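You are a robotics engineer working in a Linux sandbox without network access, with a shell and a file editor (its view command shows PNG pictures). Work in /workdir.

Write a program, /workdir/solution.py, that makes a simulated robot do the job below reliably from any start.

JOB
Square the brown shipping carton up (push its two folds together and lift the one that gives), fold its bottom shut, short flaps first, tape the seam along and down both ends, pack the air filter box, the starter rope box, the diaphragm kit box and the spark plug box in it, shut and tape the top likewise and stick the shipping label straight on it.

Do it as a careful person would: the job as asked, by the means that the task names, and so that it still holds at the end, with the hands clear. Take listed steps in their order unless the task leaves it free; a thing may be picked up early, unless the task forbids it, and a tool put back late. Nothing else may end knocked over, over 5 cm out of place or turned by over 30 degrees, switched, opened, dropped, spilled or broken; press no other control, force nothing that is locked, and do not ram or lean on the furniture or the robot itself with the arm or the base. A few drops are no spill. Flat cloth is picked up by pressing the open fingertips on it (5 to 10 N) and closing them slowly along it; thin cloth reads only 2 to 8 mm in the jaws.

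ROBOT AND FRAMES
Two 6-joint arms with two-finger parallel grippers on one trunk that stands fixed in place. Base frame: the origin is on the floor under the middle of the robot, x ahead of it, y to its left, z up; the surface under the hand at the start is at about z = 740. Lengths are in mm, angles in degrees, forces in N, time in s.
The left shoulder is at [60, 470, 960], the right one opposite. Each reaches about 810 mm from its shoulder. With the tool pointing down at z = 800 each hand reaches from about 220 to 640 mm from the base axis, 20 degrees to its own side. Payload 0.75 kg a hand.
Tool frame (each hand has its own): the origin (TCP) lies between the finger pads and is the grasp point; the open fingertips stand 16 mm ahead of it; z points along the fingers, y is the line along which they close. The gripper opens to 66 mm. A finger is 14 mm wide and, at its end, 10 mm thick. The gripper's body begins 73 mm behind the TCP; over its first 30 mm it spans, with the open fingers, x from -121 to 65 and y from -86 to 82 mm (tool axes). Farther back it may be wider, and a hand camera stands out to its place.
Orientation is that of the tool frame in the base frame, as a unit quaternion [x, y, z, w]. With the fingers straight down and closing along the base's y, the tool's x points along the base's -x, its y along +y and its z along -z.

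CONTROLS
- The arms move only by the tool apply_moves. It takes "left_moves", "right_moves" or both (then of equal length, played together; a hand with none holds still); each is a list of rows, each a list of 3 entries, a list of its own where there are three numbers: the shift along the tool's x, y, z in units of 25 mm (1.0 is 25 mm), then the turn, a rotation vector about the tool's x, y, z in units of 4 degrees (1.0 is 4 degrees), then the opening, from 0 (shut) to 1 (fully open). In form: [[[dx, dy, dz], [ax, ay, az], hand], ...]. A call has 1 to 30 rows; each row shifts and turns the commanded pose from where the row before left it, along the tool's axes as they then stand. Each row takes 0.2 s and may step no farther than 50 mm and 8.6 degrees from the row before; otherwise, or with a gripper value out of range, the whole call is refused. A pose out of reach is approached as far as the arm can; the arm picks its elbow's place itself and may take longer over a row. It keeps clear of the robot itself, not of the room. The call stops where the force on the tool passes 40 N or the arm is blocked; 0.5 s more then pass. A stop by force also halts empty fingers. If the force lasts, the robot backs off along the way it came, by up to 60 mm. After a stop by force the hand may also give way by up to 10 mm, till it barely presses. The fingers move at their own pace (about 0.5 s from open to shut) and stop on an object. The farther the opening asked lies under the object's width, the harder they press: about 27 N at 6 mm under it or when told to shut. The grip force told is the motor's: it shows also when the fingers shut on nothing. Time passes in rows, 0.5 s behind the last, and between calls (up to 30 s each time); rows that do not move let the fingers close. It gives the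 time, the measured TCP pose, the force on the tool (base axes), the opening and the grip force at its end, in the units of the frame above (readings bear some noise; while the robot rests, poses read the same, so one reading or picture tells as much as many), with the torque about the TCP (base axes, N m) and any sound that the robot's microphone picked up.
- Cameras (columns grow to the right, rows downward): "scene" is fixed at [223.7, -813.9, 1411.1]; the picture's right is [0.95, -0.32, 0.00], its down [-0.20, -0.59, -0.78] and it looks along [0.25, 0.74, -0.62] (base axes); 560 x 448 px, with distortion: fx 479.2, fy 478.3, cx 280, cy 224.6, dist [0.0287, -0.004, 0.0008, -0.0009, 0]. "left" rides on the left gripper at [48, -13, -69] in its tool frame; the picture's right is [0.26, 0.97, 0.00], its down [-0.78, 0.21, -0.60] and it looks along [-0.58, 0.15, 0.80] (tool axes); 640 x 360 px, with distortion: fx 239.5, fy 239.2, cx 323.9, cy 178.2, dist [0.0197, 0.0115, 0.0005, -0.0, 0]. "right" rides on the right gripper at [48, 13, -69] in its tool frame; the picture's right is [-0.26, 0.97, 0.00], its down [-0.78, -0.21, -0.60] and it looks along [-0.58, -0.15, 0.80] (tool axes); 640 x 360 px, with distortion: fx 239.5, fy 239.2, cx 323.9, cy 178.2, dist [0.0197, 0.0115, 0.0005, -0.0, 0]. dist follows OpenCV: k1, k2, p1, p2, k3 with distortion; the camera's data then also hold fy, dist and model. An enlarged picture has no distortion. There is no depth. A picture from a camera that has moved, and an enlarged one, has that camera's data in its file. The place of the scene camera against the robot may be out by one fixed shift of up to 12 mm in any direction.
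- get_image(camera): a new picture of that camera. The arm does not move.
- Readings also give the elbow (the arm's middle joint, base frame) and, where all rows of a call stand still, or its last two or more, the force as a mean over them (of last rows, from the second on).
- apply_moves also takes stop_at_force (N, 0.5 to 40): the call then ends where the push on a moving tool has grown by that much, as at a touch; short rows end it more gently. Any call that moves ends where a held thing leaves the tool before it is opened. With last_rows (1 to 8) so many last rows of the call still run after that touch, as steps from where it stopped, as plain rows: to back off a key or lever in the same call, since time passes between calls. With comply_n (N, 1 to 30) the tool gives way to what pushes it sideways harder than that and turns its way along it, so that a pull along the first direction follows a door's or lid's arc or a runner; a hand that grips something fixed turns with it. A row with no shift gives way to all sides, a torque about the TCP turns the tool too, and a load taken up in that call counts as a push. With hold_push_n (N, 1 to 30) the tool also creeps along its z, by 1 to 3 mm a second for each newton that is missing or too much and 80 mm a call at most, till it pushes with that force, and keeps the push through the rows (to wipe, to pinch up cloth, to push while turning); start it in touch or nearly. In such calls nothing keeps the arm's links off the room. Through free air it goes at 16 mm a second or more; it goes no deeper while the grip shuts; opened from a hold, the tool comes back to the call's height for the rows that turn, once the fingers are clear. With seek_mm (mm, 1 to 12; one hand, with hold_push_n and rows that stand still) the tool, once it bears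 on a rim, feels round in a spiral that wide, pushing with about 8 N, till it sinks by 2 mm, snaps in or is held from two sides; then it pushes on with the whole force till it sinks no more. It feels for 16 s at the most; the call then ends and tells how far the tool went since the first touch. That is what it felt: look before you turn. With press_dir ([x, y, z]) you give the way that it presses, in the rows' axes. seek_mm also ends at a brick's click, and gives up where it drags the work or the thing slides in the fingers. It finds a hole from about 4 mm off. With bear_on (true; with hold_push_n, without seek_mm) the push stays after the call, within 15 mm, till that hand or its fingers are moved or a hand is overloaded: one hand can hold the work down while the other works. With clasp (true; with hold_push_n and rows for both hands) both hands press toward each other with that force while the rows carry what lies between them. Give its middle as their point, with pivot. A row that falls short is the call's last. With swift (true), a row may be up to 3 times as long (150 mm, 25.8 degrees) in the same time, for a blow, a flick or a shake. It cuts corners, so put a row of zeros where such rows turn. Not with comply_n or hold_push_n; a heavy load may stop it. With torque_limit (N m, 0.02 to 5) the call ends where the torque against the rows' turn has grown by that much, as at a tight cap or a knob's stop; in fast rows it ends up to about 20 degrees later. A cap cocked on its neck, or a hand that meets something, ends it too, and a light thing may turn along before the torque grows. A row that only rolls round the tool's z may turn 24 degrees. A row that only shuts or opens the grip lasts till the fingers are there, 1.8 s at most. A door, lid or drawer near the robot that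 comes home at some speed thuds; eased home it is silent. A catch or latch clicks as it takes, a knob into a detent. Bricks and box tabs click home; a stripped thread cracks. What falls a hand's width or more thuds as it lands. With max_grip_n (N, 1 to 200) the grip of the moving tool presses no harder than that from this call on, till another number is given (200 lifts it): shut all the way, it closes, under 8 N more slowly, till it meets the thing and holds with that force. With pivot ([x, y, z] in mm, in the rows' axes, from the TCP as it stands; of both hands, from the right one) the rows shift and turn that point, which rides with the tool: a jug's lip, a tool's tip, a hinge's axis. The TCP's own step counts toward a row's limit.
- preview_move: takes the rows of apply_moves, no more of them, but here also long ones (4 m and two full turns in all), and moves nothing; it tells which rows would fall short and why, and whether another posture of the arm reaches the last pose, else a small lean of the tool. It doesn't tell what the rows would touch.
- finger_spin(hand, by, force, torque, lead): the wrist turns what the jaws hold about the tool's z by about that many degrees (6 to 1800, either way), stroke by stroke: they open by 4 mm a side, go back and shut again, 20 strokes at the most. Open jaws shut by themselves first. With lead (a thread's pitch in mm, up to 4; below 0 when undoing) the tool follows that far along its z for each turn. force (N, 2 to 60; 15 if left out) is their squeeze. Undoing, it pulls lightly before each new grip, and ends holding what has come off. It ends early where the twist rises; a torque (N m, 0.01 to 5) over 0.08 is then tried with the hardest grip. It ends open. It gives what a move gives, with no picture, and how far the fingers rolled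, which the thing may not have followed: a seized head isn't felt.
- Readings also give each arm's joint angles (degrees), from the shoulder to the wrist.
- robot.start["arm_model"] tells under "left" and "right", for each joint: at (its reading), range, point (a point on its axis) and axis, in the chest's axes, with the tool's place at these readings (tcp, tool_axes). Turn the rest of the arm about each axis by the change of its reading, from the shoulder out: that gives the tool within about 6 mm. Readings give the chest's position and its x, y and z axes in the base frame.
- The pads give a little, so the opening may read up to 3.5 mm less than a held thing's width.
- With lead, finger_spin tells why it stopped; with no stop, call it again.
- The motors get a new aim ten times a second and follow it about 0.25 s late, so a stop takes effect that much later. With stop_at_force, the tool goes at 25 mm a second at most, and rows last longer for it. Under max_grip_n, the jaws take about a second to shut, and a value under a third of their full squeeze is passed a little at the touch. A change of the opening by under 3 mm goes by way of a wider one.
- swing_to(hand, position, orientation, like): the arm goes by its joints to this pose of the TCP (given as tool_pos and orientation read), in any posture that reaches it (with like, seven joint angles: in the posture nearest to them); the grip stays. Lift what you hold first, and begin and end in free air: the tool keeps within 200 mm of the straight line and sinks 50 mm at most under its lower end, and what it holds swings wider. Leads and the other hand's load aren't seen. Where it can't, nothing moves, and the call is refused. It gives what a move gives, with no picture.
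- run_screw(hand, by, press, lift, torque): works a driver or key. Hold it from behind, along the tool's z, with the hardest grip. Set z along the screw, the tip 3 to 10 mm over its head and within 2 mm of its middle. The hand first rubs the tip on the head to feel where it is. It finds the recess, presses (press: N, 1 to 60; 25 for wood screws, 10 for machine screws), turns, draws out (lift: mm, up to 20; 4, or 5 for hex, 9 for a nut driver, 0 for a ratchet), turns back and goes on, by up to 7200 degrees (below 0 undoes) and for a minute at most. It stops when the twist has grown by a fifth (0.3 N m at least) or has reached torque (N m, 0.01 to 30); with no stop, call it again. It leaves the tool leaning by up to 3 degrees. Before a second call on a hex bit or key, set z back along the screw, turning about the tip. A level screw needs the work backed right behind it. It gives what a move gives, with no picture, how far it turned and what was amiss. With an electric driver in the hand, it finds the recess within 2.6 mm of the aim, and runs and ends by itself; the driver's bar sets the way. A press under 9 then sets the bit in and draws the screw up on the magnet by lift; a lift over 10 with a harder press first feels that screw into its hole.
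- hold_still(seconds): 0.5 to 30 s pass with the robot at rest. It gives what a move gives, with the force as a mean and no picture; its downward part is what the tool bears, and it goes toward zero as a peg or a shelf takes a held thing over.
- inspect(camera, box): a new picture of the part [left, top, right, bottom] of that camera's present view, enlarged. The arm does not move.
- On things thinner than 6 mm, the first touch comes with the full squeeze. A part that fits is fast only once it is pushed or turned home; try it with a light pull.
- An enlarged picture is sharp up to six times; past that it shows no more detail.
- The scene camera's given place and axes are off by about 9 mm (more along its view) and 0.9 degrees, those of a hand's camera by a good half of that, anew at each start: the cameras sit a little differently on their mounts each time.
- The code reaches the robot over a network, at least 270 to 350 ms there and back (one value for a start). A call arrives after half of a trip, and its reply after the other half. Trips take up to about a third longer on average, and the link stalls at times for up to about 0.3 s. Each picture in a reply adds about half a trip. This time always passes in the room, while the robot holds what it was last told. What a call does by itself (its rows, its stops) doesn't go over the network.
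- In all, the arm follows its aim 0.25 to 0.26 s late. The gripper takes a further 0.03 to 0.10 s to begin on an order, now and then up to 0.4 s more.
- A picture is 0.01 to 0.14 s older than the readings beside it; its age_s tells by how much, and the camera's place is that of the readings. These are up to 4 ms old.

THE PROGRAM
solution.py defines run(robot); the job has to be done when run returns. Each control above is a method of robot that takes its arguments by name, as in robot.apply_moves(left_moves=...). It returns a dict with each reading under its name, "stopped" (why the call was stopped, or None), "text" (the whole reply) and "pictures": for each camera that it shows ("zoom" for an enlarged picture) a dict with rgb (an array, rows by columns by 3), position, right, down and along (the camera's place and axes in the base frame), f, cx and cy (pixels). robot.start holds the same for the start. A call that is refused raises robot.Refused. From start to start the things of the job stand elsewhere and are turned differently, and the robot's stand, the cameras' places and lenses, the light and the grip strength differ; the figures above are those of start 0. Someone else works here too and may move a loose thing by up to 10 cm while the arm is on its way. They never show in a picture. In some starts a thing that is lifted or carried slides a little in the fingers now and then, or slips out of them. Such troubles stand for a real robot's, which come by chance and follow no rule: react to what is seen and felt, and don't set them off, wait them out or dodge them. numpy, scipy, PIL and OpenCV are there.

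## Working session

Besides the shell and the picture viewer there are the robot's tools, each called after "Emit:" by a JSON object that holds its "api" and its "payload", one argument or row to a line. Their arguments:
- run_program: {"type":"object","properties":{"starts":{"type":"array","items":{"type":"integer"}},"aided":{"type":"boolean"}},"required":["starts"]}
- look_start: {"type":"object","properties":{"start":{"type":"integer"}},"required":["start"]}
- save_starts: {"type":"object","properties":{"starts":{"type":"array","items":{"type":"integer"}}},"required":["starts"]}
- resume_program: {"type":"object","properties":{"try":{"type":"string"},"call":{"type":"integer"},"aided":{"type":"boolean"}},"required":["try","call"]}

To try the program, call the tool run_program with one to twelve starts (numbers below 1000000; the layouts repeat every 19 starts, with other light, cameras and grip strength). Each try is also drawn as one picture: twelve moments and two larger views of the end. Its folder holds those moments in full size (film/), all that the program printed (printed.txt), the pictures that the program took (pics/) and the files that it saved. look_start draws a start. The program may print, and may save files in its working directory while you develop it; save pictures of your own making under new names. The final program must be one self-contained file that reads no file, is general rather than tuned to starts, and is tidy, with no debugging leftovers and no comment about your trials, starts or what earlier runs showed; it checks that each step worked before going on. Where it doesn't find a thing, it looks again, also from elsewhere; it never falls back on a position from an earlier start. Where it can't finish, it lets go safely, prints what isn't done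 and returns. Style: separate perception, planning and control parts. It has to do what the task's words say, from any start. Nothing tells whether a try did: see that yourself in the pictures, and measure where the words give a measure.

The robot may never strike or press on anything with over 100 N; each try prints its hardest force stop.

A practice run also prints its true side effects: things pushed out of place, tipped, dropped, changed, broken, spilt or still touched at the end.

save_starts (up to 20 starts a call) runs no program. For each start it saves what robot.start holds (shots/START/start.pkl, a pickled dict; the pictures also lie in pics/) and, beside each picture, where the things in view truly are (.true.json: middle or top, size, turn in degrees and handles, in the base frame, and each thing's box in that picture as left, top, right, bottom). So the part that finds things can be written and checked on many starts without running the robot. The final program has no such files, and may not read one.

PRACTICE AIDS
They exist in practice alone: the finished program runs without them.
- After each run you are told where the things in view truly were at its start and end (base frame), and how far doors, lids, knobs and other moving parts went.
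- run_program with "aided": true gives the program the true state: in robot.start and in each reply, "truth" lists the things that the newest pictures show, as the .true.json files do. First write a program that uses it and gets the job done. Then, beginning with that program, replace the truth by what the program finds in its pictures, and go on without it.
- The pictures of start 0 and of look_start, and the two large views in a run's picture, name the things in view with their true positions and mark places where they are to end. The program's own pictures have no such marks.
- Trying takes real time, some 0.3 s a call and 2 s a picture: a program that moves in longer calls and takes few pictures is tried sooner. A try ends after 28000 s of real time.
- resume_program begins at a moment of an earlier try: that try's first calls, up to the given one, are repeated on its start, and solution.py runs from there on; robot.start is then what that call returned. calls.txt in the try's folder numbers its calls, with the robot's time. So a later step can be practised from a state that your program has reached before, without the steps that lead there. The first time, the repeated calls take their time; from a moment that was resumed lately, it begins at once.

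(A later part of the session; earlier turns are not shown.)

```bash
cd /workdir; cat src/f_job.py | sed -n 520,954p
```

```text
        aim = vec(*spot)
        for _ in range(4):
            at = self.carton.standing
            square = abs(self.carton.corner - 89) < 7
            if square and abs(self.carton.roll) == roll and all(can_seal(arms, at @ drift, style) for drift in SEALING_DRIFTS):
                return
            self.bring(*aim, roll)
            aim -= 0.6 * np.clip(vec(*self.carton.pose.pos[:2], self.carton.pose.yaw) - spot, -12, 12)
        raise Failure("the carton does not come to stand where it can be taped")

    def turn_upright(self):
        """Turns the carton over in two quarter turns, and ends where it is packed."""
        self.see_carton()
        if abs(self.carton.roll) == 180:
            self.bring(*TURNING_SPOT, -90)
        self.bring(*PACKING_SPOT, 0)

    # ---- Flaps ----

    def shut_short_flaps(self):
        """Both hands fold the short flaps; the left one stays and holds them."""
        rig, at = self.rig, self.carton.standing
        self.go("left", at @ folding_left(-18).shifted(35 * UP), FULL_OPENING)
        self.go("right", at @ folding_right(-18).shifted(35 * UP), 0)
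        rig.settle(*HANDS)
        self.expect_carton("left")
        angles = range(-18, 103, 10)
        rig.move(left=[at @ folding_left(a) for a in angles], right=[at @ folding_right(a) for a in angles], step=12)
        rig.move(left=[at @ holding_short(18)], step=5)
        rig.move(right=[at @ folding_right(102).shifted(by) for by in (vec(20, 0, 20), vec(110, 0, 70))], step=15)
        self.carton.set_upper(left=100.0, right=100.0)

    def shut_long_flaps(self, holding):
        """The right hand folds the near flap. The left one, if it is holding the short flaps, leaves them,
        folds the far flap, and stays and holds both."""
        rig, at = self.rig, self.carton.standing

        def stroke(folding, out, first, force):
            pushes = [(a, min(1, (a - first) / 15) * (-out * cosd(a - 10) - UP * sind(a - 10))) for a in np.linspace(first, 90, 14)]
            return [(at @ folding(a), FOLD_FORCE * at.rot @ way) for a, way in pushes] + [(at @ folding(90), -force * UP)]

        first = min(self.carton.upper_angle("near"), 0) - 18
        self.go("right", at @ folding_near(first).shifted(-25 * Y), FULL_OPENING, vec(70, 30, 70, -39, 70, 0))
        rig.move(right=stroke(folding_near, -Y, first, 12), step=12)
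        self.carton.set_upper(left=90.0, right=90.0, near=90.0)
        first = min(self.carton.upper_angle("far"), 0) - 18
        behind = [at @ folding_far(first).shifted(vec(-40, 10, height)) for height in (60, 0)]
        if holding:
            rig.move(left=[at @ holding_short(-20), at @ holding_short(-70).shifted(-40 * X), at @ holding_short(-100).shifted(-90 * X)], step=15)
        else:
            self.go("left", behind[0])
        rig.move(left=behind, openings={"left": STRADDLE})
        rig.move(left=stroke(folding_far, Y, first, HOLD_FORCE), step=12)
        self.carton.set_upper(far=90.0)
        rig.move(right=[at @ folding_near(90).shifted(by) for by in (vec(0, -10, 10), vec(0, -50, 60))], step=15)

    def spread_long_flaps(self):
        """Bends both long flaps outward, so that a hand can reach into the carton."""
        rig, at = self.rig, self.carton.standing
        for hand in HANDS:
            self.go(hand, at @ spreading(hand, 15).shifted(50 * UP), 0)
        rig.settle(*HANDS)
        angles = [*range(15, -91, -10), -80, -60, -40]
        rig.move(**{hand: [at @ spreading(hand, a) for a in angles] for hand in HANDS}, step=12)
        rig.move(**{hand: [at @ spreading(hand, -15).shifted(50 * UP)] for hand in HANDS})
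        self.carton.set_upper(near=-35.0, far=-35.0)

    # ---- The tape gun ----

    def hold_gun(self, hold):
        arm = self.rig.right
        arm.contact, arm.load, arm.weight = hold @ ROLLER, hold @ gun_points(), (hold @ GUN_MASS_CENTRE, GUN_WEIGHT)
        self.gun, self.gun_in_hand = None, hold

    def forget_gun(self, place):
        arm = self.rig.right
        arm.contact, arm.load, arm.weight = TIP * UP, (), None
        self.gun, self.gun_in_hand = place, None

    def choose_style(self):
        """Feels how hard the fingers squeeze."""
        self.rig.grip("right", 0, rows=6)
        self.style = WEAK_STYLE if self.rig.right.squeeze < WEAK_SQUEEZE else STRONG_STYLE

    def gun_slip(self):
        """Looks at the gun in the hand and gives how far its roller has slid since the last look. If far, it notes how it lies now."""
        if not self.holds("right", GUN_WIDTH):
            raise Failure("the tape gun is not in the hand")
        view, before = self.rig.look("right"), self.gun_in_hand
        slip = slip_between(self.gun_view, view, before)
        if slip is not None and slip <= self.slip_limit:
            return slip
        hold = find_held_gun(view, before)
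        self.gun_view = view
        self.hold_gun(hold or before)
        return slip or (np.linalg.norm(hold @ ROLLER - before @ ROLLER) if hold else 1.5 * LEAST_SLIP)

    def lift_gun(self, grip, like=UPRIGHT_WRIST):
        rig, tool = self.rig, self.gun @ grip
        self.go("right", tool.advanced(-70), FULL_OPENING, like)
        rig.settle("right")
        if gone_from(rig.look("right"), [self.gun @ gun_reds()[0]]):
            raise Failure("the tape gun is no longer where it was")
        rig.move(right=[tool], step=15)
        rig.grip("right", 0, rows=5)
        if not self.holds("right", GUN_WIDTH):
            raise Failure("the tape gun was missed")
        self.hold_gun(grip.inv())
        self.gun_view = rig.look("right")
        rig.move(right=[tool.shifted(30 * UP)], step=10)
        rig.move(right=[tool.shifted(110 * UP)])

    def put_gun_down(self, wished, like=UPRIGHT_WRIST):
        """Sets the gun down as near to the wished place as its lie in the hand allows."""
        rig = self.rig
        self.gun_slip()
        for _ in range(3):
            hold = self.gun_in_hand
            place, posture = planned(plan_putting(rig.right, hold, wished, like), "put the tape gun down")
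            self.go("right", posture)
            rig.settle("right")
            self.gun_slip()
            if self.gun_in_hand is hold:
                break
        tool = place @ self.gun_in_hand.inv()
        rig.move(right=[tool.shifted(15 * UP)])
        rig.move(right=[tool], step=4)
        self.forget_gun(place)
        rig.grip("right", 50)
        rig.move(right=[tool.advanced(-70)], partly=True)

    def return_gun(self):
        """Gets the gun back to its place: from the hand, or from however it has fallen."""
        arm = self.rig.right
        for _ in range(8):
            if self.gun_in_hand and self.gun_in_hand.rot[2, 2] < 0:
                self.tumbled.add("gun")
                self.put_gun_down(self.gun_home)
                if self.gun.gap(self.gun_home)[1] < 20:
                    self.tumbled.discard("gun")
            elif self.gun_in_hand:
                self.put_gun_down(*planned(plan_standing(arm, self.gun_in_hand, self.gun_home, self.space(arms=True)), "stand the tape gun up"))
            if "gun" not in self.tumbled:
                return
            self.see_fallen_gun()
            grip = plan_gun_grip(arm, self.gun, self.style.grip, self.space(arms=True))
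            if grip or abs(self.gun.rot[2, 2]) > 0.7:
                self.lift_gun(*planned(grip, "grip the fallen tape gun"))
            else:
                path, posture = planned(plan_tipping(arm, self.gun, self.space(arms=True)), "lay the tape gun down")
                self.go("right", path[0], 0, posture)
                self.rig.move(right=path, step=10)
        raise Failure("the tape gun does not come back to its place")

    def take_gun(self, ready):
        """Brings the gun to that pose, with the grip that the taping needs."""
        self.return_gun()
        self.see_gun()
        if not self.gun_home or self.gun_home.gap(self.gun)[0] > 35:
            self.gun_home = self.gun
        self.lift_gun(self.style.grip)
        if self.gun_slip() <= self.slip_limit:
            self.go("right", ready @ self.style.grip, like=TAPING_START)
            if self.gun_slip() <= self.slip_limit:
                return self.hold_gun(self.style.grip.inv())
        self.slip_limit += 3
        raise Failure("the tape gun has slid in the fingers")

    # ---- Tape ----

    def rolling(self, x, z, tilt, skew=0.0, push=np.zeros(3), twist=0.0):
        """The station that has the gun's roller there, in the standing carton's axes, with the fingers twisted so against the handle."""
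        at, grip = self.carton.standing, self.style.grip
        return at @ gun_at(x, z, tilt, skew) @ Pose(grip.pos, rot_z(twist) @ grip.rot), at.rot @ push

    @property
    def roller(self):
        return self.carton.standing.inv() @ self.rig.right.touch

    def tape_right_end(self, skew):
        """Rolls up the wall. A gun that pries the fingers open lags behind them, so they go on a little."""
        rig, key = self.rig, functools.partial(self.rolling, tilt=FIRST_TILT, skew=skew)
        low, press, width = LID - TAPE_LEG, -WALL_FORCE * X, rig.right.width
        rig.move(right=[key(ROLLER_SIDE + 18, low)])
        rig.settle("right")
        rig.move(right=[key(ROLLER_SIDE, low), key(ROLLER_SIDE, low, push=press)], step=5)
        wall = self.roller[0]
        rig.move(right=[key(wall, low, push=press), key(wall, LID - 5, push=press)], step=6)
        lag = min(5 * (rig.right.width - width), 14)
        if lag > 4:
            rig.move(right=[key(wall, LID - 5 + lag, push=press)], step=6)

    def tape_lid(self, skew):
        """Rolls along the seam, while the left hand gets out of the way and goes on holding the flaps."""
        rig, at, key, press = self.rig, self.carton.standing, self.rolling, -SEAM_FORCE * UP
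        rig.move(right=[key(ROLLER_SIDE, LID, FIRST_TILT, skew, -1.5 * X), key(ROLLER_SIDE - 4, ROLLER_LID + 6, FIRST_TILT + 5, skew),
                        key(END - 15, ROLLER_LID + 3, -8, skew / 2)], step=6)
        rig.move(right=[key(END - 17, ROLLER_LID - 3, -8, skew / 2), key(END - 22, ROLLER_LID - 3, -8, skew / 2, press)], step=6)
        top = self.roller[2]
        rig.move(right=[key(END - 24, top, -8, skew / 2, press), key(30, top, 0, 0, press)], step=8)
        if self.roller[0] > 80:
            raise Failure("the tape gun is stuck on the carton")
        rig.move(left=[at @ folding_far(90).shifted(15 * UP), at @ holding_aside().shifted(20 * UP)], openings={"left": 0})
        rig.move(left=[(at @ holding_aside(), -4 * UP), (at @ holding_aside(), -HOLD_FORCE * UP)], step=6)
        rig.move(right=[key(-END + 35, top, 22, 0, press)], step=8)

    def tape_left_end(self, tilt):
        """Rolls over the edge, presses till the gun pries the fingers, and rolls down the wall."""
        rig, arm, key, press, top = self.rig, self.rig.right, self.rolling, -SEAM_FORCE * UP, self.roller[2]

        def roll_to(x, z, twist=0.0):
            """The shoulder cannot lift out here, so the gun is tilted further instead."""
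            for more in np.arange(0, 25, 0.5):
                posture = arm.solve(key(x, z, tilt + more, twist=twist)[0])
                if posture is not None and posture[SHOULDER] >= arm.aim[SHOULDER]:
                    return rig.move(right=[key(x, z, tilt + more, twist=twist)], step=5, partly=True)

        rig.move(right=[key(-END, top, tilt - 20, 0, press), key(2 - ROLLER_SIDE, top - 2, tilt - 8, 0, press / 3),
                        key(-ROLLER_SIDE, top - 16, tilt - 2)], step=6, turn=4)
        for outside in -ROLLER_SIDE - np.arange(0, 22, 7):
            rig.move(right=[key(outside, top - 24, tilt)], step=6, partly=True)
            if self.roller[2] < top - 16:
                break
        else:
            raise Failure("the tape gun does not get over the carton's edge")
        width, level, twist = arm.width, self.roller[2], 0.0
        for wall in outside + np.arange(14, 40, 5):
            roll_to(wall, level)
            if arm.width > width + FIRST_PRY:
                break
        while arm.width < width + self.style.pry and twist < 15:
            twist += 3
            roll_to(wall, level, twist)
        roll_to(wall, top - TAPE_LEG, twist + 4 * (self.style.pry - FIRST_PRY))
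        roll_to(self.roller[0] - 4, top - TAPE_LEG, twist)

    def withdraw_gun(self):
        """Takes the gun off the left wall, which cuts the tape."""
        arm = self.rig.right
        way = [arm.aim] + gun_exit(arm.aim)
        self.rig.play({"right": [q for a, b in zip(way, way[1:]) for q in joint_line("right", a, b, step=25)]})

    def tape_seam(self):
        """Takes the gun, rolls one strip up the right wall, along the seam and down the left wall, and puts it back."""
        at, free, self.slip_limit = self.carton.standing, functools.partial(self.free_hand, "right"), LEAST_SLIP
        skew, tilt = planned(plan_taping(self.rig.right, at, self.style), "get the tape gun round the carton")
        self.persist(functools.partial(self.take_gun, at @ gun_at(ROLLER_SIDE + 30, LID - TAPE_LEG + 25, FIRST_TILT, skew)), free, tries=6)
        self.tape_right_end(skew)
        self.tape_lid(skew)
        self.tape_left_end(tilt)
        self.rig.move(left=[at @ holding_aside().shifted(by) for by in (vec(0, 0, 0), vec(0, 8, 10), vec(-15, 45, 45))], step=12)
        self.rest("left")
        self.withdraw_gun()
        self.persist(self.return_gun, free, tries=4)

    def check_tape(self):
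        views, at = self.see_carton(), self.carton.standing
        stretches = {"seam": (np.linspace((-100, 0, LID), (100, 0, LID), 21), UP),
                     "left end": (np.linspace((-END, 0, LID - 8), (-END, 0, LID - 26), 7), -X),
                     "right end": (np.linspace((END, 0, LID - 8), (END, 0, LID - 26), 7), X)}
        for name, (points, normal) in stretches.items():
            share = tape_share(views, at @ points, at.rot @ normal, at.rot @ Y)
            if share is not None and share < 0.5:
                self.style = self.style._replace(pry=self.style.pry + 0.5)
                raise Failure(f"the tape is missing on the {name}")

    def seal(self, roll):
        """Shuts and tapes the end that is up when the carton is rolled so."""
        if not self.style:
            self.choose_style()
        self.see_carton()
        self.bring_to_seal(roll)
        untouched = self.carton.upper_angle("near") < 25
        if untouched:
            self.shut_short_flaps()
        self.shut_long_flaps(holding=untouched)
        self.see_carton(("right",))
        self.tape_seam()
        self.check_tape()

    # ---- The label ----

    def peel_label(self):
        rig, arm = self.rig, self.rig.right
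        self.rest("left")
        self.label = self.search("the label", functools.partial(find_label, near=self.label.pos), [self.label.pos], ("right",), 250)
        roll, posture = planned(plan_pinch(arm, self.label, self.space("feeder")), "pinch the label")
        path = peeling(self.label, roll)
        self.go("right", path[0].advanced(-40), 50, like=posture)
        rig.settle("right")
        rig.move(right=path[:1], step=8)
        rig.grip("right", 0, rows=5)
        self.label_roll, arm.load = roll, HELD_LABEL
        rig.move(right=path[1:-1], step=5)
        rig.move(right=path[-1:], step=10)
        if find_label(rig.look("right"), near=self.label.pos):
            self.label_roll, arm.load = None, ()
            raise Failure("the label has not come off its backing")

    def dab(self, places, lane=LABEL_LANE, stay=False):
        """The left hand presses the label on at these places along the lid."""
        at, press, keys = self.carton.standing, -DAB_FORCE * UP, []
        for x in places:
            up, down = at @ dabbing(x, 7, lane), at @ dabbing(x, 0, lane)
            keys += [up, up, down, (down, press), (down, press), down, up]
        self.rig.move(left=keys[:-2] if stay else keys)

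    def lay_label(self):
        """The right hand lays the label along the lid, and the left one presses it on and takes it over."""
        rig, at = self.rig, self.carton.standing

        def held(*places):
            return [at @ laying(self.label_roll, x, height) for x, height in places]

        self.go("left", at @ dabbing(-130, 70), 40)
        self.go("right", held((35, 100))[0], like=rig.right.aim)
        rig.settle("right")
        self.expect_carton("left")
        rig.move(right=held((35, 66), (47, 45), (56, 18)), step=6)
        rig.move(left=[at @ dabbing(-48, 25)])
        rig.settle("left")
        self.dab((-48, -37, -26, -15, 5), stay=True)
        rig.grip("right", 10, rows=3)
        self.label_roll, rig.right.load, retreat = None, (), held((70, 18), (95, 22), (140, 70))
        rig.move(right=retreat[:2], step=5)
        rig.move(right=retreat[2:])
        rig.move(left=[at @ dabbing(5), at @ dabbing(5, 7), at @ dabbing(10, 20)])
        self.dab(range(16, 53, 9))
        rig.move(left=[at @ dabbing(40, 30), at @ dabbing(-100, 90)], step=10)

    def stick_label(self):
        self.see_carton()
        if not self.label_roll:
            if np.abs(vec(*self.carton.pose.pos[:2], self.carton.pose.yaw) - LABELLING_SPOT).max() > 20:
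                self.bring(*LABELLING_SPOT, 0)
            self.peel_label()
        self.lay_label()
        self.check_label()

    def check_label(self):
        self.see_carton()
        at = self.carton.standing
        lid = at @ (LID * UP)
        label = self.search("the label on the carton", functools.partial(find_label, near=lid, level=lid[2] + 2), [lid], HANDS, 280)
        if abs(wrap(label.yaw - at.yaw, 90)) > 6:
            raise Failure("the label is askew")

    # ---- Mishaps ----

    def free_hand(self, hand):
        """Gets a hand clear after a mishap. It keeps what it holds, and what it has lost is looked for under it."""
        rig, arm = self.rig, self.rig.arms[hand]
        if hand == "left" and self.box_in_hand and not self.holds("left", 2 * self.box_in_hand[1][1]):
            self.lose_box(*self.box_in_hand[:2])
        if hand == "right" and self.gun_in_hand and not self.holds("right", GUN_WIDTH):
            gun = arm.pose @ self.gun_in_hand
            self.forget_gun(on_table(*gun.pos[:2], gun.yaw, GUN_LEVEL))
            self.tumbled.add("gun")
        if not (self.box_in_hand if hand == "left" else self.gun_in_hand or self.label_roll):
            arm.contact = TIP * UP
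            rig.grip(hand, min(max(arm.opening, arm.width + 8), FULL_OPENING), rows=2)
        if self.space().clearance(arm, arm.aim) < 25 and arm.strain(arm.aim) < MOST_STRAIN:
            back = arm.goal.advanced(-15).shifted(10 * UP)
            rig.move(**{hand: [back, back.shifted(50 * UP)]}, step=10, partly=True)

    def recover(self):
        """Gets both hands clear after a mishap, with what they hold put down."""
        for hand in HANDS:
            with contextlib.suppress(Failure):
                self.free_hand(hand)
        if self.carton and self.carton.roll != -90:
            self.guesses += self.carton.sprung_back()
        if self.box_in_hand:
            self.put_box_down()
        self.rest("left")
        if self.gun_in_hand and self.rig.right.strain(self.rig.right.aim) >= MOST_STRAIN:
            self.withdraw_gun()
        self.return_gun()
        self.rest("right")

    def persist(self, step, recover=None, tries=4):
        """Does a step, and after a mishap gets clear and tries it again."""
        for tries_left in reversed(range(tries)):
            try:
                return step()
            except MISHAPS as mishap:
                print(f"Mishap: {mishap}.")
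                for _ in range(3):
                    with contextlib.suppress(*MISHAPS):
                        (recover or self.recover)()
                        break
                if not tries_left:
                    raise

    def let_go(self, hand):
        """Sets what a hand still holds down on whatever is under it, and takes the hand away."""
        rig, arm, space = self.rig, self.rig.arms[hand], self.space()
        if len(arm.load):
            way = [arm.goal.shifted(-depth * UP) for depth in range(0, 500, 5)]
            free = list(itertools.takewhile(lambda q: space.clearance(arm, q) > 0, arm.trace(way, partly=True)))
            with contextlib.suppress(Failure):
                rig.play({hand: [arm.aim] + free[::2] + free[-1:]})
            rig.grip(hand, FULL_OPENING)
            arm.load, arm.weight = (), None
            rig.move(**{hand: [arm.goal.advanced(-70)]}, partly=True)
        self.rest(hand)

    def steps(self):
        """The job's steps in their order, each with what it gets done."""
        return [("calibrating the arms", self.calibrate_arms),
                ("finding the things", self.survey),
                ("making room", self.clear_boxes),
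                ("squaring the carton up", self.square_up),
                ("shutting and taping the bottom", functools.partial(self.seal, 180)),
                ("turning the carton upright", self.turn_upright),
                ("opening the top wide", self.spread_long_flaps),
                *((f"packing the {name}", functools.partial(self.pack, name)) for name in BOXES),
                ("shutting and taping the top", functools.partial(self.seal, 0)),
                ("sticking the label on", self.stick_label),
                ("getting the hands clear", functools.partial(self.rest, *HANDS))]


def run(robot):
    job = Job(Rig(robot))
    steps = job.steps()
    for k, (_, step) in enumerate(steps):
        try:
            job.persist(step)
        except MISHAPS:
            for hand in HANDS:
                with contextlib.suppress(*MISHAPS):
                    job.let_go(hand)
            print("Not done: " + "; ".join(name for name, _ in steps[k:]) + ".")
            return
    print("Done: the carton is packed, taped and labelled.")
```

```bash
cd /workdir; grep -n "^def \|^class \|^[A-Z_, ]* = " src/e_plan.py; grep -n "^def \|^class " src/c_things.py src/b_camera.py
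```

```text
7:def tip_at(point, axes):
12:def leaning(way, lean, x):
17:def gripper_points(opening):
26:def arm_balls(hand, q, opening, load=()):
35:def trunk_room(arm, q):
43:class Space:
75:def lifted(arm, q, by):
86:UNSEEN = [(Pose((600, 0, TABLE)), vec(400, 900, 85)), (Pose((880, 0, TABLE)), vec(190, 900, 270))]
89:def rest_posture(hand):
93:def route(arm, goal, space, margin=30.0, opening=None):
145:def camera_mount(hand):
150:def looking_at(hand, target, distance, azimuth, dip, roll=0.0, high=0.0):
162:CALIBRATION_VIEWS = ((340, -60, 55, -120), (340, 0, 45, -60), (340, 60, 45, -90), (340, 10, 70, 0),
166:def calibration_postures(arm, middle):
182:VIEWPOINTS = ((62, 0, 1.0), (52, 35, 1.15), (52, -35, 1.15), (75, 0, 1.35))
185:def viewpoints(arm, target, distance, azimuth, dip, space, high=12.0):
199:BRACE_OPENING, FOLD_LANE, NEAREST_FLAT = 45.0, -15.0, 365.0
200:OVERBEND, MOST_OVERBEND, SQUARE = 131, 135, 85
201:LOWER_TIP, UPPER_TIP = vec(0, BRACE_OPENING / 2, TIP), vec(0, -BRACE_OPENING / 2 - 6, TIP)
202:FLAT_BLOCK = Pose((FLAT_MIDDLE, 0, FLAT_TOP / 2)), vec(FLAT_RIGHT - FLAT_MIDDLE, FLAT_HALF_WIDTH, FLAT_TOP / 2)
203:FLAT_FACE = corners(vec(FLAT_RIGHT - FLAT_MIDDLE - 4, FLAT_HALF_WIDTH - 4, 0))[::2] + (FLAT_MIDDLE, 0, 10)
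206:def flat_level(x):
210:def sliding(hand, y):
216:def plan_sliding(arm, flats, space):
225:def on_end_wall(side, corner, radius, off):
231:def bracing(corner, back=0.0):
240:def raising(corner, back=0.0, lean=26.0):
246:def corner_past_square(height):
252:def raising_room(arms, flat, space):
268:def flat_passes(flat, place, space):
274:def plan_raising(arms, flat, space):
294:CLASP_OPENING = 40.0
295:EASY_SPOT, TURNING_SPOT, PACKING_SPOT = (400, 20, -85), (410, 30, -90), (395, 75, -90)
298:def carry_path(carton, goal):
307:def clasp_pose(hand, carton, middle, around, pitch):
317:def track_room(track):
323:def plan_clasp(arm, carton, path, space):
354:LID, END = HALF_OUTSIDE[2], HALF_OUTSIDE[0]
355:HOLDING = leaning(X, 16, -Y)
356:STRADDLE = 36.0
359:def on_flap(out, angle, radius, off=CARD / 2, along=0.0):
366:def folding_left(angle):
372:def holding_short(depth):
377:def folding_right(angle):
382:def folding_near(angle):
389:def folding_far(angle):
395:def holding_aside():
401:def spreading(hand, angle):
407:def gun_grip(lean, x, depth=8.0, turn=0.0):
412:class GunStyle(typing.NamedTuple):
421:STRONG_STYLE = GunStyle(gun_grip(12, -52), range(52, 43, -2), 0.6)
422:WEAK_STYLE, WEAK_SQUEEZE = GunStyle(gun_grip(18, -39, -7), range(68, 57, -2), 1.4), 21.0
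423:TAPE_LEG, FIRST_TILT = 48.0, -25.0
424:ROLLER_SIDE, ROLLER_LID = END + ROLLER_RADIUS, LID + ROLLER_RADIUS
425:SEALING_SPOT, SEALING_DRIFTS = (420, -28, -62), (Pose(), Pose((2, 5, 0), rot_z(-1)))
426:TAPING_START, TAPING_END = vec(30, 20, 110, -165, 55, 20), vec(70, 60, 60, -100, 90, -100)
429:def gun_at(x, z, tilt, skew=0.0):
434:def plan_taping(arm, at, style):
449:def can_seal(arms, at, style):
455:def plan_sealing(arms, roll, flaps, style, space):
473:def gun_exit(q):
484:def gun_points():
492:def first_posture(arm, path, space, opening):
501:def plan_gun_grip(arm, gun, wished, space):
512:def plan_putting(arm, hold, wished, like):
523:def plan_standing(arm, hold, home, space):
534:def plan_tipping(arm, gun, space):
551:GRIP_DEPTH, GRIP_SHIFT, FLOOR = 15.0, 10.0, CARD / 2 - SHORT_HINGE
552:UPRIGHT, ANY_LEAN = (0,), (0, -10, -20, -30)
553:DRAG_REACH, FULL_REACH, SHOVE_REACH = 712, 744, 750
554:PILE_END = dict(zip(BOXES, (1, -1, -1, 1)))
555:WORK_ZONE = Pose((355, 30, TABLE)), vec(200, 235, 100)
556:BRACING_LANE = Pose((-210, FOLD_LANE, 0)), vec(105, 40, 100)
559:def box_opening(half):
563:def box_grips(arm, box, space, leans=UPRIGHT):
579:def packing_blocks():
585:def plan_parking(arm, half, grip, table, free, space, later):
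600:def off_shoulder(hand, point):
604:def dragging(hand, box, way, shift, lean, steady=1.4):
613:def shoving(hand, box, way, shift, lean):
621:def plan_stroke(arm, touching, reach, box, space):
656:def packing_pose(half, end, level):
665:LABEL_PITCH, LABEL_BAR, LABEL_LANE, LABELLING_SPOT = 30.0, -33.0, -26.0, (400, 100, -90)
666:HELD_LABEL = np.array([(x, y, z) for x in (-38, 38) for y in (-25, 25) for z in (0, 100)], float)
669:def pinching(roll):
675:def plan_pinch(arm, label, space):
683:def peeling(label, roll):
688:def laying(roll, x, height):
693:def dabbing(x, height=0.0, lane=LABEL_LANE):
src/c_things.py:7:def outline_points(view, parts):
src/c_things.py:27:def mask_edges(view, mask, pixels, normals, reach):
src/c_things.py:41:class Fit:
src/c_things.py:74:def filled(mask):
src/c_things.py:79:def patches(view, colour, level, size, near=None, gaps=0.05):
src/c_things.py:94:def best_fit(fits, seen=0.6, met=0.7):
src/c_things.py:98:def with_pale_print(view, blob):
src/c_things.py:104:def find_box(view, name, near=None, tumbled=False, others=()):
src/c_things.py:128:def box_in_carton(view, name, carton):
src/c_things.py:134:def find_label(view, near=None, level=LABEL_LEVEL):
src/c_things.py:144:def gun_reds():
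src/c_things.py:152:def find_gun(view, near=None):
src/c_things.py:166:def find_fallen_gun(views, near):
src/c_things.py:203:def near_reds(view):
src/c_things.py:210:def slid(hold, values):
src/c_things.py:214:def held_reds(view, hold):
src/c_things.py:220:def slip_between(before, after, hold):
src/c_things.py:244:def find_held_gun(view, hold):
src/c_things.py:258:def red_places(view):
src/c_things.py:264:def fit_carton(sights, carton, place):
src/c_things.py:278:def likely_places(sights, carton):
src/c_things.py:291:def find_carton(views, guesses):
src/c_things.py:300:def gone_from(view, parts):
src/c_things.py:306:def tape_share(views, points, normal, across):
src/c_things.py:321:class TableMap:
src/b_camera.py:7:class View:
src/b_camera.py:51:def sample(image, pixels):
src/b_camera.py:58:def grown(mask, by):
src/b_camera.py:64:def blobs(mask, least):
src/b_camera.py:71:def outline_of(mask):
src/b_camera.py:76:def pixels_of(mask):
src/b_camera.py:80:def silhouette(view, parts, scale=1):
src/b_camera.py:89:def at_pixels(mask, pixels):
src/b_camera.py:94:def softened(residuals, scale):
src/b_camera.py:99:def finger_mask(view):
src/b_camera.py:106:def colour_masks(view):
src/b_camera.py:127:class Calibration:
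src/b_camera.py:153:def flat_edges(spacing=7.0):
src/b_camera.py:171:def flat_blob(view, near=None):
src/b_camera.py:184:def flat_rim(view, blob):
src/b_camera.py:190:def off_flat_outline(points, flat):
src/b_camera.py:195:def find_flat(view):
src/b_camera.py:221:def card_edges(view, camera, points, outward, reach):
src/b_camera.py:239:def flat_matches(view, camera, flat, reach):
src/b_camera.py:251:def flat_misses(view, camera, flat, matches):
src/b_camera.py:256:def refine_flat(views, flat):
src/b_camera.py:269:def calibrate(views, flat):
```

```bash
cd /workdir; sed -n 350,548p src/e_plan.py; sed -n 296,320p src/c_things.py; sed -n 99,126p src/b_camera.py
```

```text
# ======================================================================================
# Planning: flaps and tape. Poses are in the standing carton's axes: x right, y away, z up.
# ======================================================================================

LID, END = HALF_OUTSIDE[2], HALF_OUTSIDE[0]
HOLDING = leaning(X, 16, -Y)
STRADDLE = 36.0


def on_flap(out, angle, radius, off=CARD / 2, along=0.0):
    """A point so far from the hinge of the flap on that side, and so far outside the middle of its card."""
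    wall, hinge, sideways = (HALF_LENGTH, SHORT_HINGE, Y) if out[0] else (HALF_WIDTH, LONG_HINGE, X)
    return (out * (wall + CARD / 2 - radius * sind(angle) + off * cosd(angle)) +
            UP * (hinge + radius * cosd(angle) + off * sind(angle)) + along * sideways)


def folding_left(angle):
    """The open left hand pushes the left short flap with one finger; the other passes over it."""
    point = on_flap(-X, angle, np.interp(angle, (0, 60, 90), (60, 62, 66)), along=34)
    return tip_at(point + 34 * HOLDING[:, 1] * np.sign(HOLDING[0, 1]), HOLDING)


def holding_short(depth):
    """The open left hand has a finger on each short flap."""
    return tip_at(vec(7, 34, SHORT_HINGE - depth), HOLDING)


def folding_right(angle):
    point = on_flap(X, angle, np.interp(angle, (0, 45, 100), (62, 56, 42)), 4, along=-5)
    return tip_at(point, leaning(rot_z(np.interp(angle, (0, 60), (-35, 0))) @ -X, 46, -X))


def folding_near(angle):
    """The open right hand pushes the near long flap with its upper finger; the lower ends on the wall."""
    axes = leaning(Y, 40, X)
    point = on_flap(-Y, angle, np.interp(angle, (0, 30, 60, 90), (66, 60, 50, 48)), np.interp(angle, (0, 50), (5.5, 2)), along=15)
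    return tip_at(point - 33 * axes[:, 1] * np.sign(axes[2, 1]), axes)


def folding_far(angle):
    """The left hand pushes the far long flap with one finger; the other ends on the near flap."""
    point = on_flap(Y, angle, np.interp(angle, (0, 45, 90), (64, 62, 74.75 - STRADDLE / 2)), np.interp(angle, (0, 90), (2, 4)), along=-25)
    return tip_at(point - Y * (STRADDLE / 2 + np.interp(angle, (0, 90), (0, 2))), leaning(X, 46, X))


def holding_aside():
    """The shut left hand presses on the far flap, clear of the tape gun's way."""
    way = rot_z(-55) @ X
    return tip_at(vec(-58, 56, LID + 3), leaning(way, 60, way))


def spreading(hand, angle):
    """The shut hand pushes a long flap outward: the left one the far flap, the right one the near."""
    s = SIDE[hand]
    return tip_at(on_flap(s * Y, angle, 58, -np.interp(angle, (-60, 0), (5, 7))), leaning(s * X, 45, -s * X))


def gun_grip(lean, x, depth=8.0, turn=0.0):
    """A grip across the handle, in the gun's axes: from the hub's side, or turned by 180 from the other."""
    return Pose((x, HANDLE[1], 0), rot_x(turn)) @ Pose(-depth * UP, rot_y(lean) @ POINTING_DOWN)


class GunStyle(typing.NamedTuple):
    """A grip on the tape gun, its tilts on the left wall (the best first), and how far that wall is to pry the fingers open."""
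    grip: Pose
    tilts: range
    pry: float


# Weak fingers have to hold the gun nearer to its weight, where the roll lets only their tips get
# at the handle, and they have to push it more squarely against the wall.
STRONG_STYLE = GunStyle(gun_grip(12, -52), range(52, 43, -2), 0.6)
WEAK_STYLE, WEAK_SQUEEZE = GunStyle(gun_grip(18, -39, -7), range(68, 57, -2), 1.4), 21.0
TAPE_LEG, FIRST_TILT = 48.0, -25.0
ROLLER_SIDE, ROLLER_LID = END + ROLLER_RADIUS, LID + ROLLER_RADIUS
SEALING_SPOT, SEALING_DRIFTS = (420, -28, -62), (Pose(), Pose((2, 5, 0), rot_z(-1)))
TAPING_START, TAPING_END = vec(30, 20, 110, -165, 55, 20), vec(70, 60, 60, -100, 90, -100)


def gun_at(x, z, tilt, skew=0.0):
    """The gun with its roller's axis at (x, 0, z), travelling to the left; at tilt 0 it points straight down."""
    return Pose((x, 0, z), rot_z(skew) @ axes_from(-Y, x=X * sind(tilt) - UP * cosd(tilt))) @ Pose(-ROLLER)


def plan_taping(arm, at, style):
    """The least skew with which the arm gets the gun up the right wall, and the most tilt with
    which it gets it down the left one; or None."""
    def reaches(places, tilt, skew, like):
        track = [arm.solve(at @ gun_at(x, z, tilt, skew) @ style.grip, like, room=3) for x, z in places]
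        return all(q is not None and np.abs(q - like).max() < 90 and trunk_room(arm, q) > 0 for q in track)

    low = LID - TAPE_LEG
    up = ((ROLLER_SIDE + 30, low + 25), (ROLLER_SIDE + 18, low), (ROLLER_SIDE - 5, low), (ROLLER_SIDE - 5, ROLLER_LID + 8))
    down = ((-ROLLER_SIDE - 5, low + 8), (-ROLLER_SIDE + 4, low + 8), (-ROLLER_SIDE - 5, LID))
    skew = next((skew for skew in range(0, -13, -1) if reaches(up, FIRST_TILT, skew, TAPING_START)), None)
    tilt = next((tilt for tilt in style.tilts if reaches(down, tilt, 0, TAPING_END)), None)
    return None if None in (skew, tilt) else (skew, tilt)


def can_seal(arms, at, style):
    """Whether both arms reach for shutting and taping the carton that stands so."""
    holds = [arms["left"].solve(at @ pose, UPRIGHT_WRIST) for pose in (holding_short(18), folding_far(90), holding_aside())]
    return all(q is not None and q[ELBOW] > 29 for q in holds) and plan_taping(arms["right"], at, style) is not None


def plan_sealing(arms, roll, flaps, style, space):
    """The place and turn at which to shut and tape the carton: with room round it, and well within both arms' reach."""
    clasp = clasp_pose("right", Carton(Pose()), (0, 12), 90, 45).shifted(30 * X) @ gripper_points(CLASP_OPENING)
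    tools = np.concatenate([clasp, gun_at(ROLLER_SIDE + 18, LID - TAPE_LEG, FIRST_TILT) @ gun_points()])
    best, most = None, 0.0
    for x, y, yaw in sorted(itertools.product(range(388, 437, 8), range(-44, 5, 8), (-58, -60, -62, -64)),
                            key=lambda spot: np.abs(np.subtract(spot, SEALING_SPOT) * (1, 1, 3)).sum()):
        carton = Carton.resting(x, y, yaw, roll, flaps)
        room = min(space.off(carton.rim()).min(), space.off(carton.standing @ tools).min() + 8, 28)
        if room > most:
            strays = [Pose(carton.pose.pos + size * np.r_[way[:2], 0], rot_z(yaw + 0.45 * size * way[2]))
                      for size in (3, 6, 9) for way in corners(np.ones(3))]
            room *= np.mean([can_seal(arms, at, style) for at in strays])
        if room > most:
            best, most = (x, y, yaw), room
    return best


def gun_exit(q):
    """Postures that bring the gun back from the left wall.

    There the shoulder is too weak to lift it, so the elbow lifts it and the wrist folds it in first.
    """
    raised = vec(q[0], q[1], 30, q[3], q[4], q[5])
    level = vec(q[0], q[1], 30, q[3], q[4] + 15, -140)
    folded = vec(q[0] - 5, q[1], 36, -113, 122, -140)
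    return [raised, level, folded, folded + vec(-10, -25, 20, 0, 0, 0), vec(35, 15, 95, -110, 70, -110)]


def gun_points():
    """Points on the tape gun's outside."""
    turns = np.linspace(0, 360, 10, endpoint=False)
    rings = [middle + (radius * cosd(a), radius * sind(a), z) for middle, radius in ((ROLL, ROLL_RADIUS), (ROLLER, ROLLER_RADIUS))
             for a in turns for z in (-29, 29)]
    return np.concatenate([rings, HANDLE + corners(HANDLE_HALF)])


def first_posture(arm, path, space, opening):
    """A posture from which the arm follows the path with ease and touches nothing, or None."""
    for start in postures(arm.hand, path[0]):
        track = arm.trace(line(path[0], *path, step=40), start, room=4)
        if track and track_room(track) > 10 and min(q[ELBOW] for q in track) > 36 and min(space.clearance(arm, q, opening) for q in track) > 0:
            return track[0]
    return None


def plan_gun_grip(arm, gun, wished, space):
    """A grip on the fallen gun with the posture to begin in, or None. Only one that lies on its hub is taken from the other side."""
    turn = 180 if gun.rot[2, 2] < -0.7 else 0
    grips = [gun_grip(lean, x, 10, turn) for lean, x in ((12, -62), (-8, -62), (30, -62), (-28, -72), (-42, -85))]
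    for grip in grips if turn else [wished, *grips]:
        posture = first_posture(arm, [(gun @ grip).advanced(-70), gun @ grip, (gun @ grip).shifted(110 * UP)], space, FULL_OPENING)
        if posture is not None:
            return grip, posture
    return None


def plan_putting(arm, hold, wished, like):
    """The wished place, or the nearest one to it, at which the arm can set down the gun that it holds so; or None."""
    for turn, shift in itertools.product((0, -8, 8, -16, 16, -40, 40, -80, 80), ((0, 0, 0), (-12, 0, 0), (-18, 15, 0))):
        place = Pose(wished.pos + shift, rot_z(turn) @ wished.rot)
        tool = place @ hold.inv()
        start = arm.solve(tool.shifted(90 * UP), like)
        if start is not None and arm.trace(line(tool.shifted(90 * UP), tool, step=15), start) is not None:
            return place, start
    return None


def plan_standing(arm, hold, home, space):
    """Where near its home the gun that is held from behind can be stood on its edge, with room to tip it over; or None."""
    for shift, yaw in itertools.product(((40, 0, 0), (0, 0, 0), (40, 60, 0), (40, -60, 0)), (90, 60, 120, 30, 150, 0, 180)):
        gun = on_table(*(home.pos + shift)[:2], yaw) @ GUN_RESTS[2]
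        tool, fallen = gun @ hold.inv(), gun @ gun_points() - 130 * gun.rot[:, 2]
        posture = first_posture(arm, [tool.shifted(90 * UP), tool, tool.advanced(-70)], space, 50)
        if posture is not None and space.off(np.concatenate([gun @ gun_points(), fallen])).min() > 25:
            return gun, posture
    return None


def plan_tipping(arm, gun, space):
    """The poses with which the shut hand tips the standing gun over so that its hub is up, and the posture to begin in; or None."""
    way, top, ahead = -gun.rot[:, 2], gun @ ROLL + 40 * UP, unit(gun.rot[:, 0] * (1, 1, 0))
    for lean, turn, roll in itertools.product((25, 45), range(0, 360, 45), (1, -1)):
        start = tip_at(top - 52 * way, leaning(rot_z(turn) @ ahead, lean, roll * rot_z(turn) @ ahead))
        path = [start.shifted(70 * UP), start, start.shifted(23 * way), start.shifted(115 * way + 14 * UP),
                start.shifted(90 * way + 90 * UP)]
        posture = first_posture(arm, [pose.shifted(-8 * way) for pose in path[:2]], space, 0)
        if posture is not None and first_posture(arm, path, Space([]), 0) is not None:
            return path, posture
    return None


# ======================================================================================
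# Planning: the boxes
                           for place in likely_places(sights, carton)], seen=0.35, met=0.5)
    return fit and fit.carton


def gone_from(view, parts):
    """Whether the view shows bare table where those parts should be."""
    cover = grown(silhouette(view, parts), -10) & ~view.masks["robot"]
    return (cover & view.masks["table"]).sum() > 0.04 * cover.sum() + 100


def tape_share(views, points, normal, across):
    """At what share of the points a view shows another hue than on the card 45 mm to their side; None if none shows them."""
    shown, differs = np.zeros((2, len(points)), bool)
    for view in views:
        for side in (1, -1):
            pair = view.project(np.stack([points + 8 * side * across, points + 48 * side * across]))
            sight = view.pose.pos - points
            clear = (view.shows(pair) & ~at_pixels(view.masks["robot"], pair)).all(0) & (sight @ normal > 0.3 * np.linalg.norm(sight, axis=1))
            logs = np.log(sample(view.smooth, pair) + 4)
            hues = logs[..., ::2] - logs[..., 1:2]
            shown |= clear
            differs |= clear & (np.linalg.norm(hues[0] - hues[1], axis=1) > 0.09)
    return differs.sum() / shown.sum() if shown.sum() >= 3 else None


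def finger_mask(view):
    """The dark pixels where the fingers of the camera's own hand are; they take on the colour of things near them."""
    fingers = [finger_points(view.opening, side) for side in (1, -1)]
    parts = [view.tool @ np.concatenate([finger, finger[-4:] * (1.2, 1, 1.5)]) for finger in fingers]
    return grown(silhouette(view, parts), 12) & (view.smooth.max(2) < 75)


def colour_masks(view):
    """The picture's pixels by colour. The table's own green takes out the camera's colour cast."""
    logs, light = np.log(cv2.GaussianBlur(view.smooth, (0, 0), 0.6) + 4), view.smooth.max(2)
    red, blue = logs[..., 0] - logs[..., 1], logs[..., 2] - logs[..., 1]
    table = (np.abs(red + 0.15) < 0.12) & (np.abs(blue + 0.14) < 0.13) & (light > 60)
    if table.mean() > 0.02:
        red, blue = red - np.median(red[table]) - 0.14, blue - np.median(blue[table]) - 0.14
    masks = {"table": np.hypot(red + 0.14, blue + 0.14) < 0.085,
             "card": (red > 0.05) & (red < 0.44) & (blue < -0.1) & (blue > -0.72) & (light > 45),
             "carton": (red > 0.03) & (red < 0.6) & (red - blue > 0.22),
             "blue": (blue > 0.17) & (red < -0.17),
             "green": (red < -0.33) & (blue < -0.2),
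             "red": (red > 0.55) & (blue > -0.5),
             "yellow": (blue < -0.62) & (red < 0.1 - 0.22 * blue) & (red > -0.15),
             "white": (np.hypot(red, blue) < 0.1) & (light > 150)}
    masks["pale"] = (light > 1.2 * np.median(light[table] if table.any() else light)) & ~masks["card"] & ~masks["table"]
    fingers, shade = finger_mask(view), (red < -0.07) & (red + blue < -0.12)
    grey = (light < 85) & (light - view.smooth.min(2) < 8 + 0.12 * light) & ~shade
    return {"robot": grown(grown(grey, -3), 3) | fingers, **{name: mask & (light > 22) & ~fingers for name, mask in masks.items()}}
```

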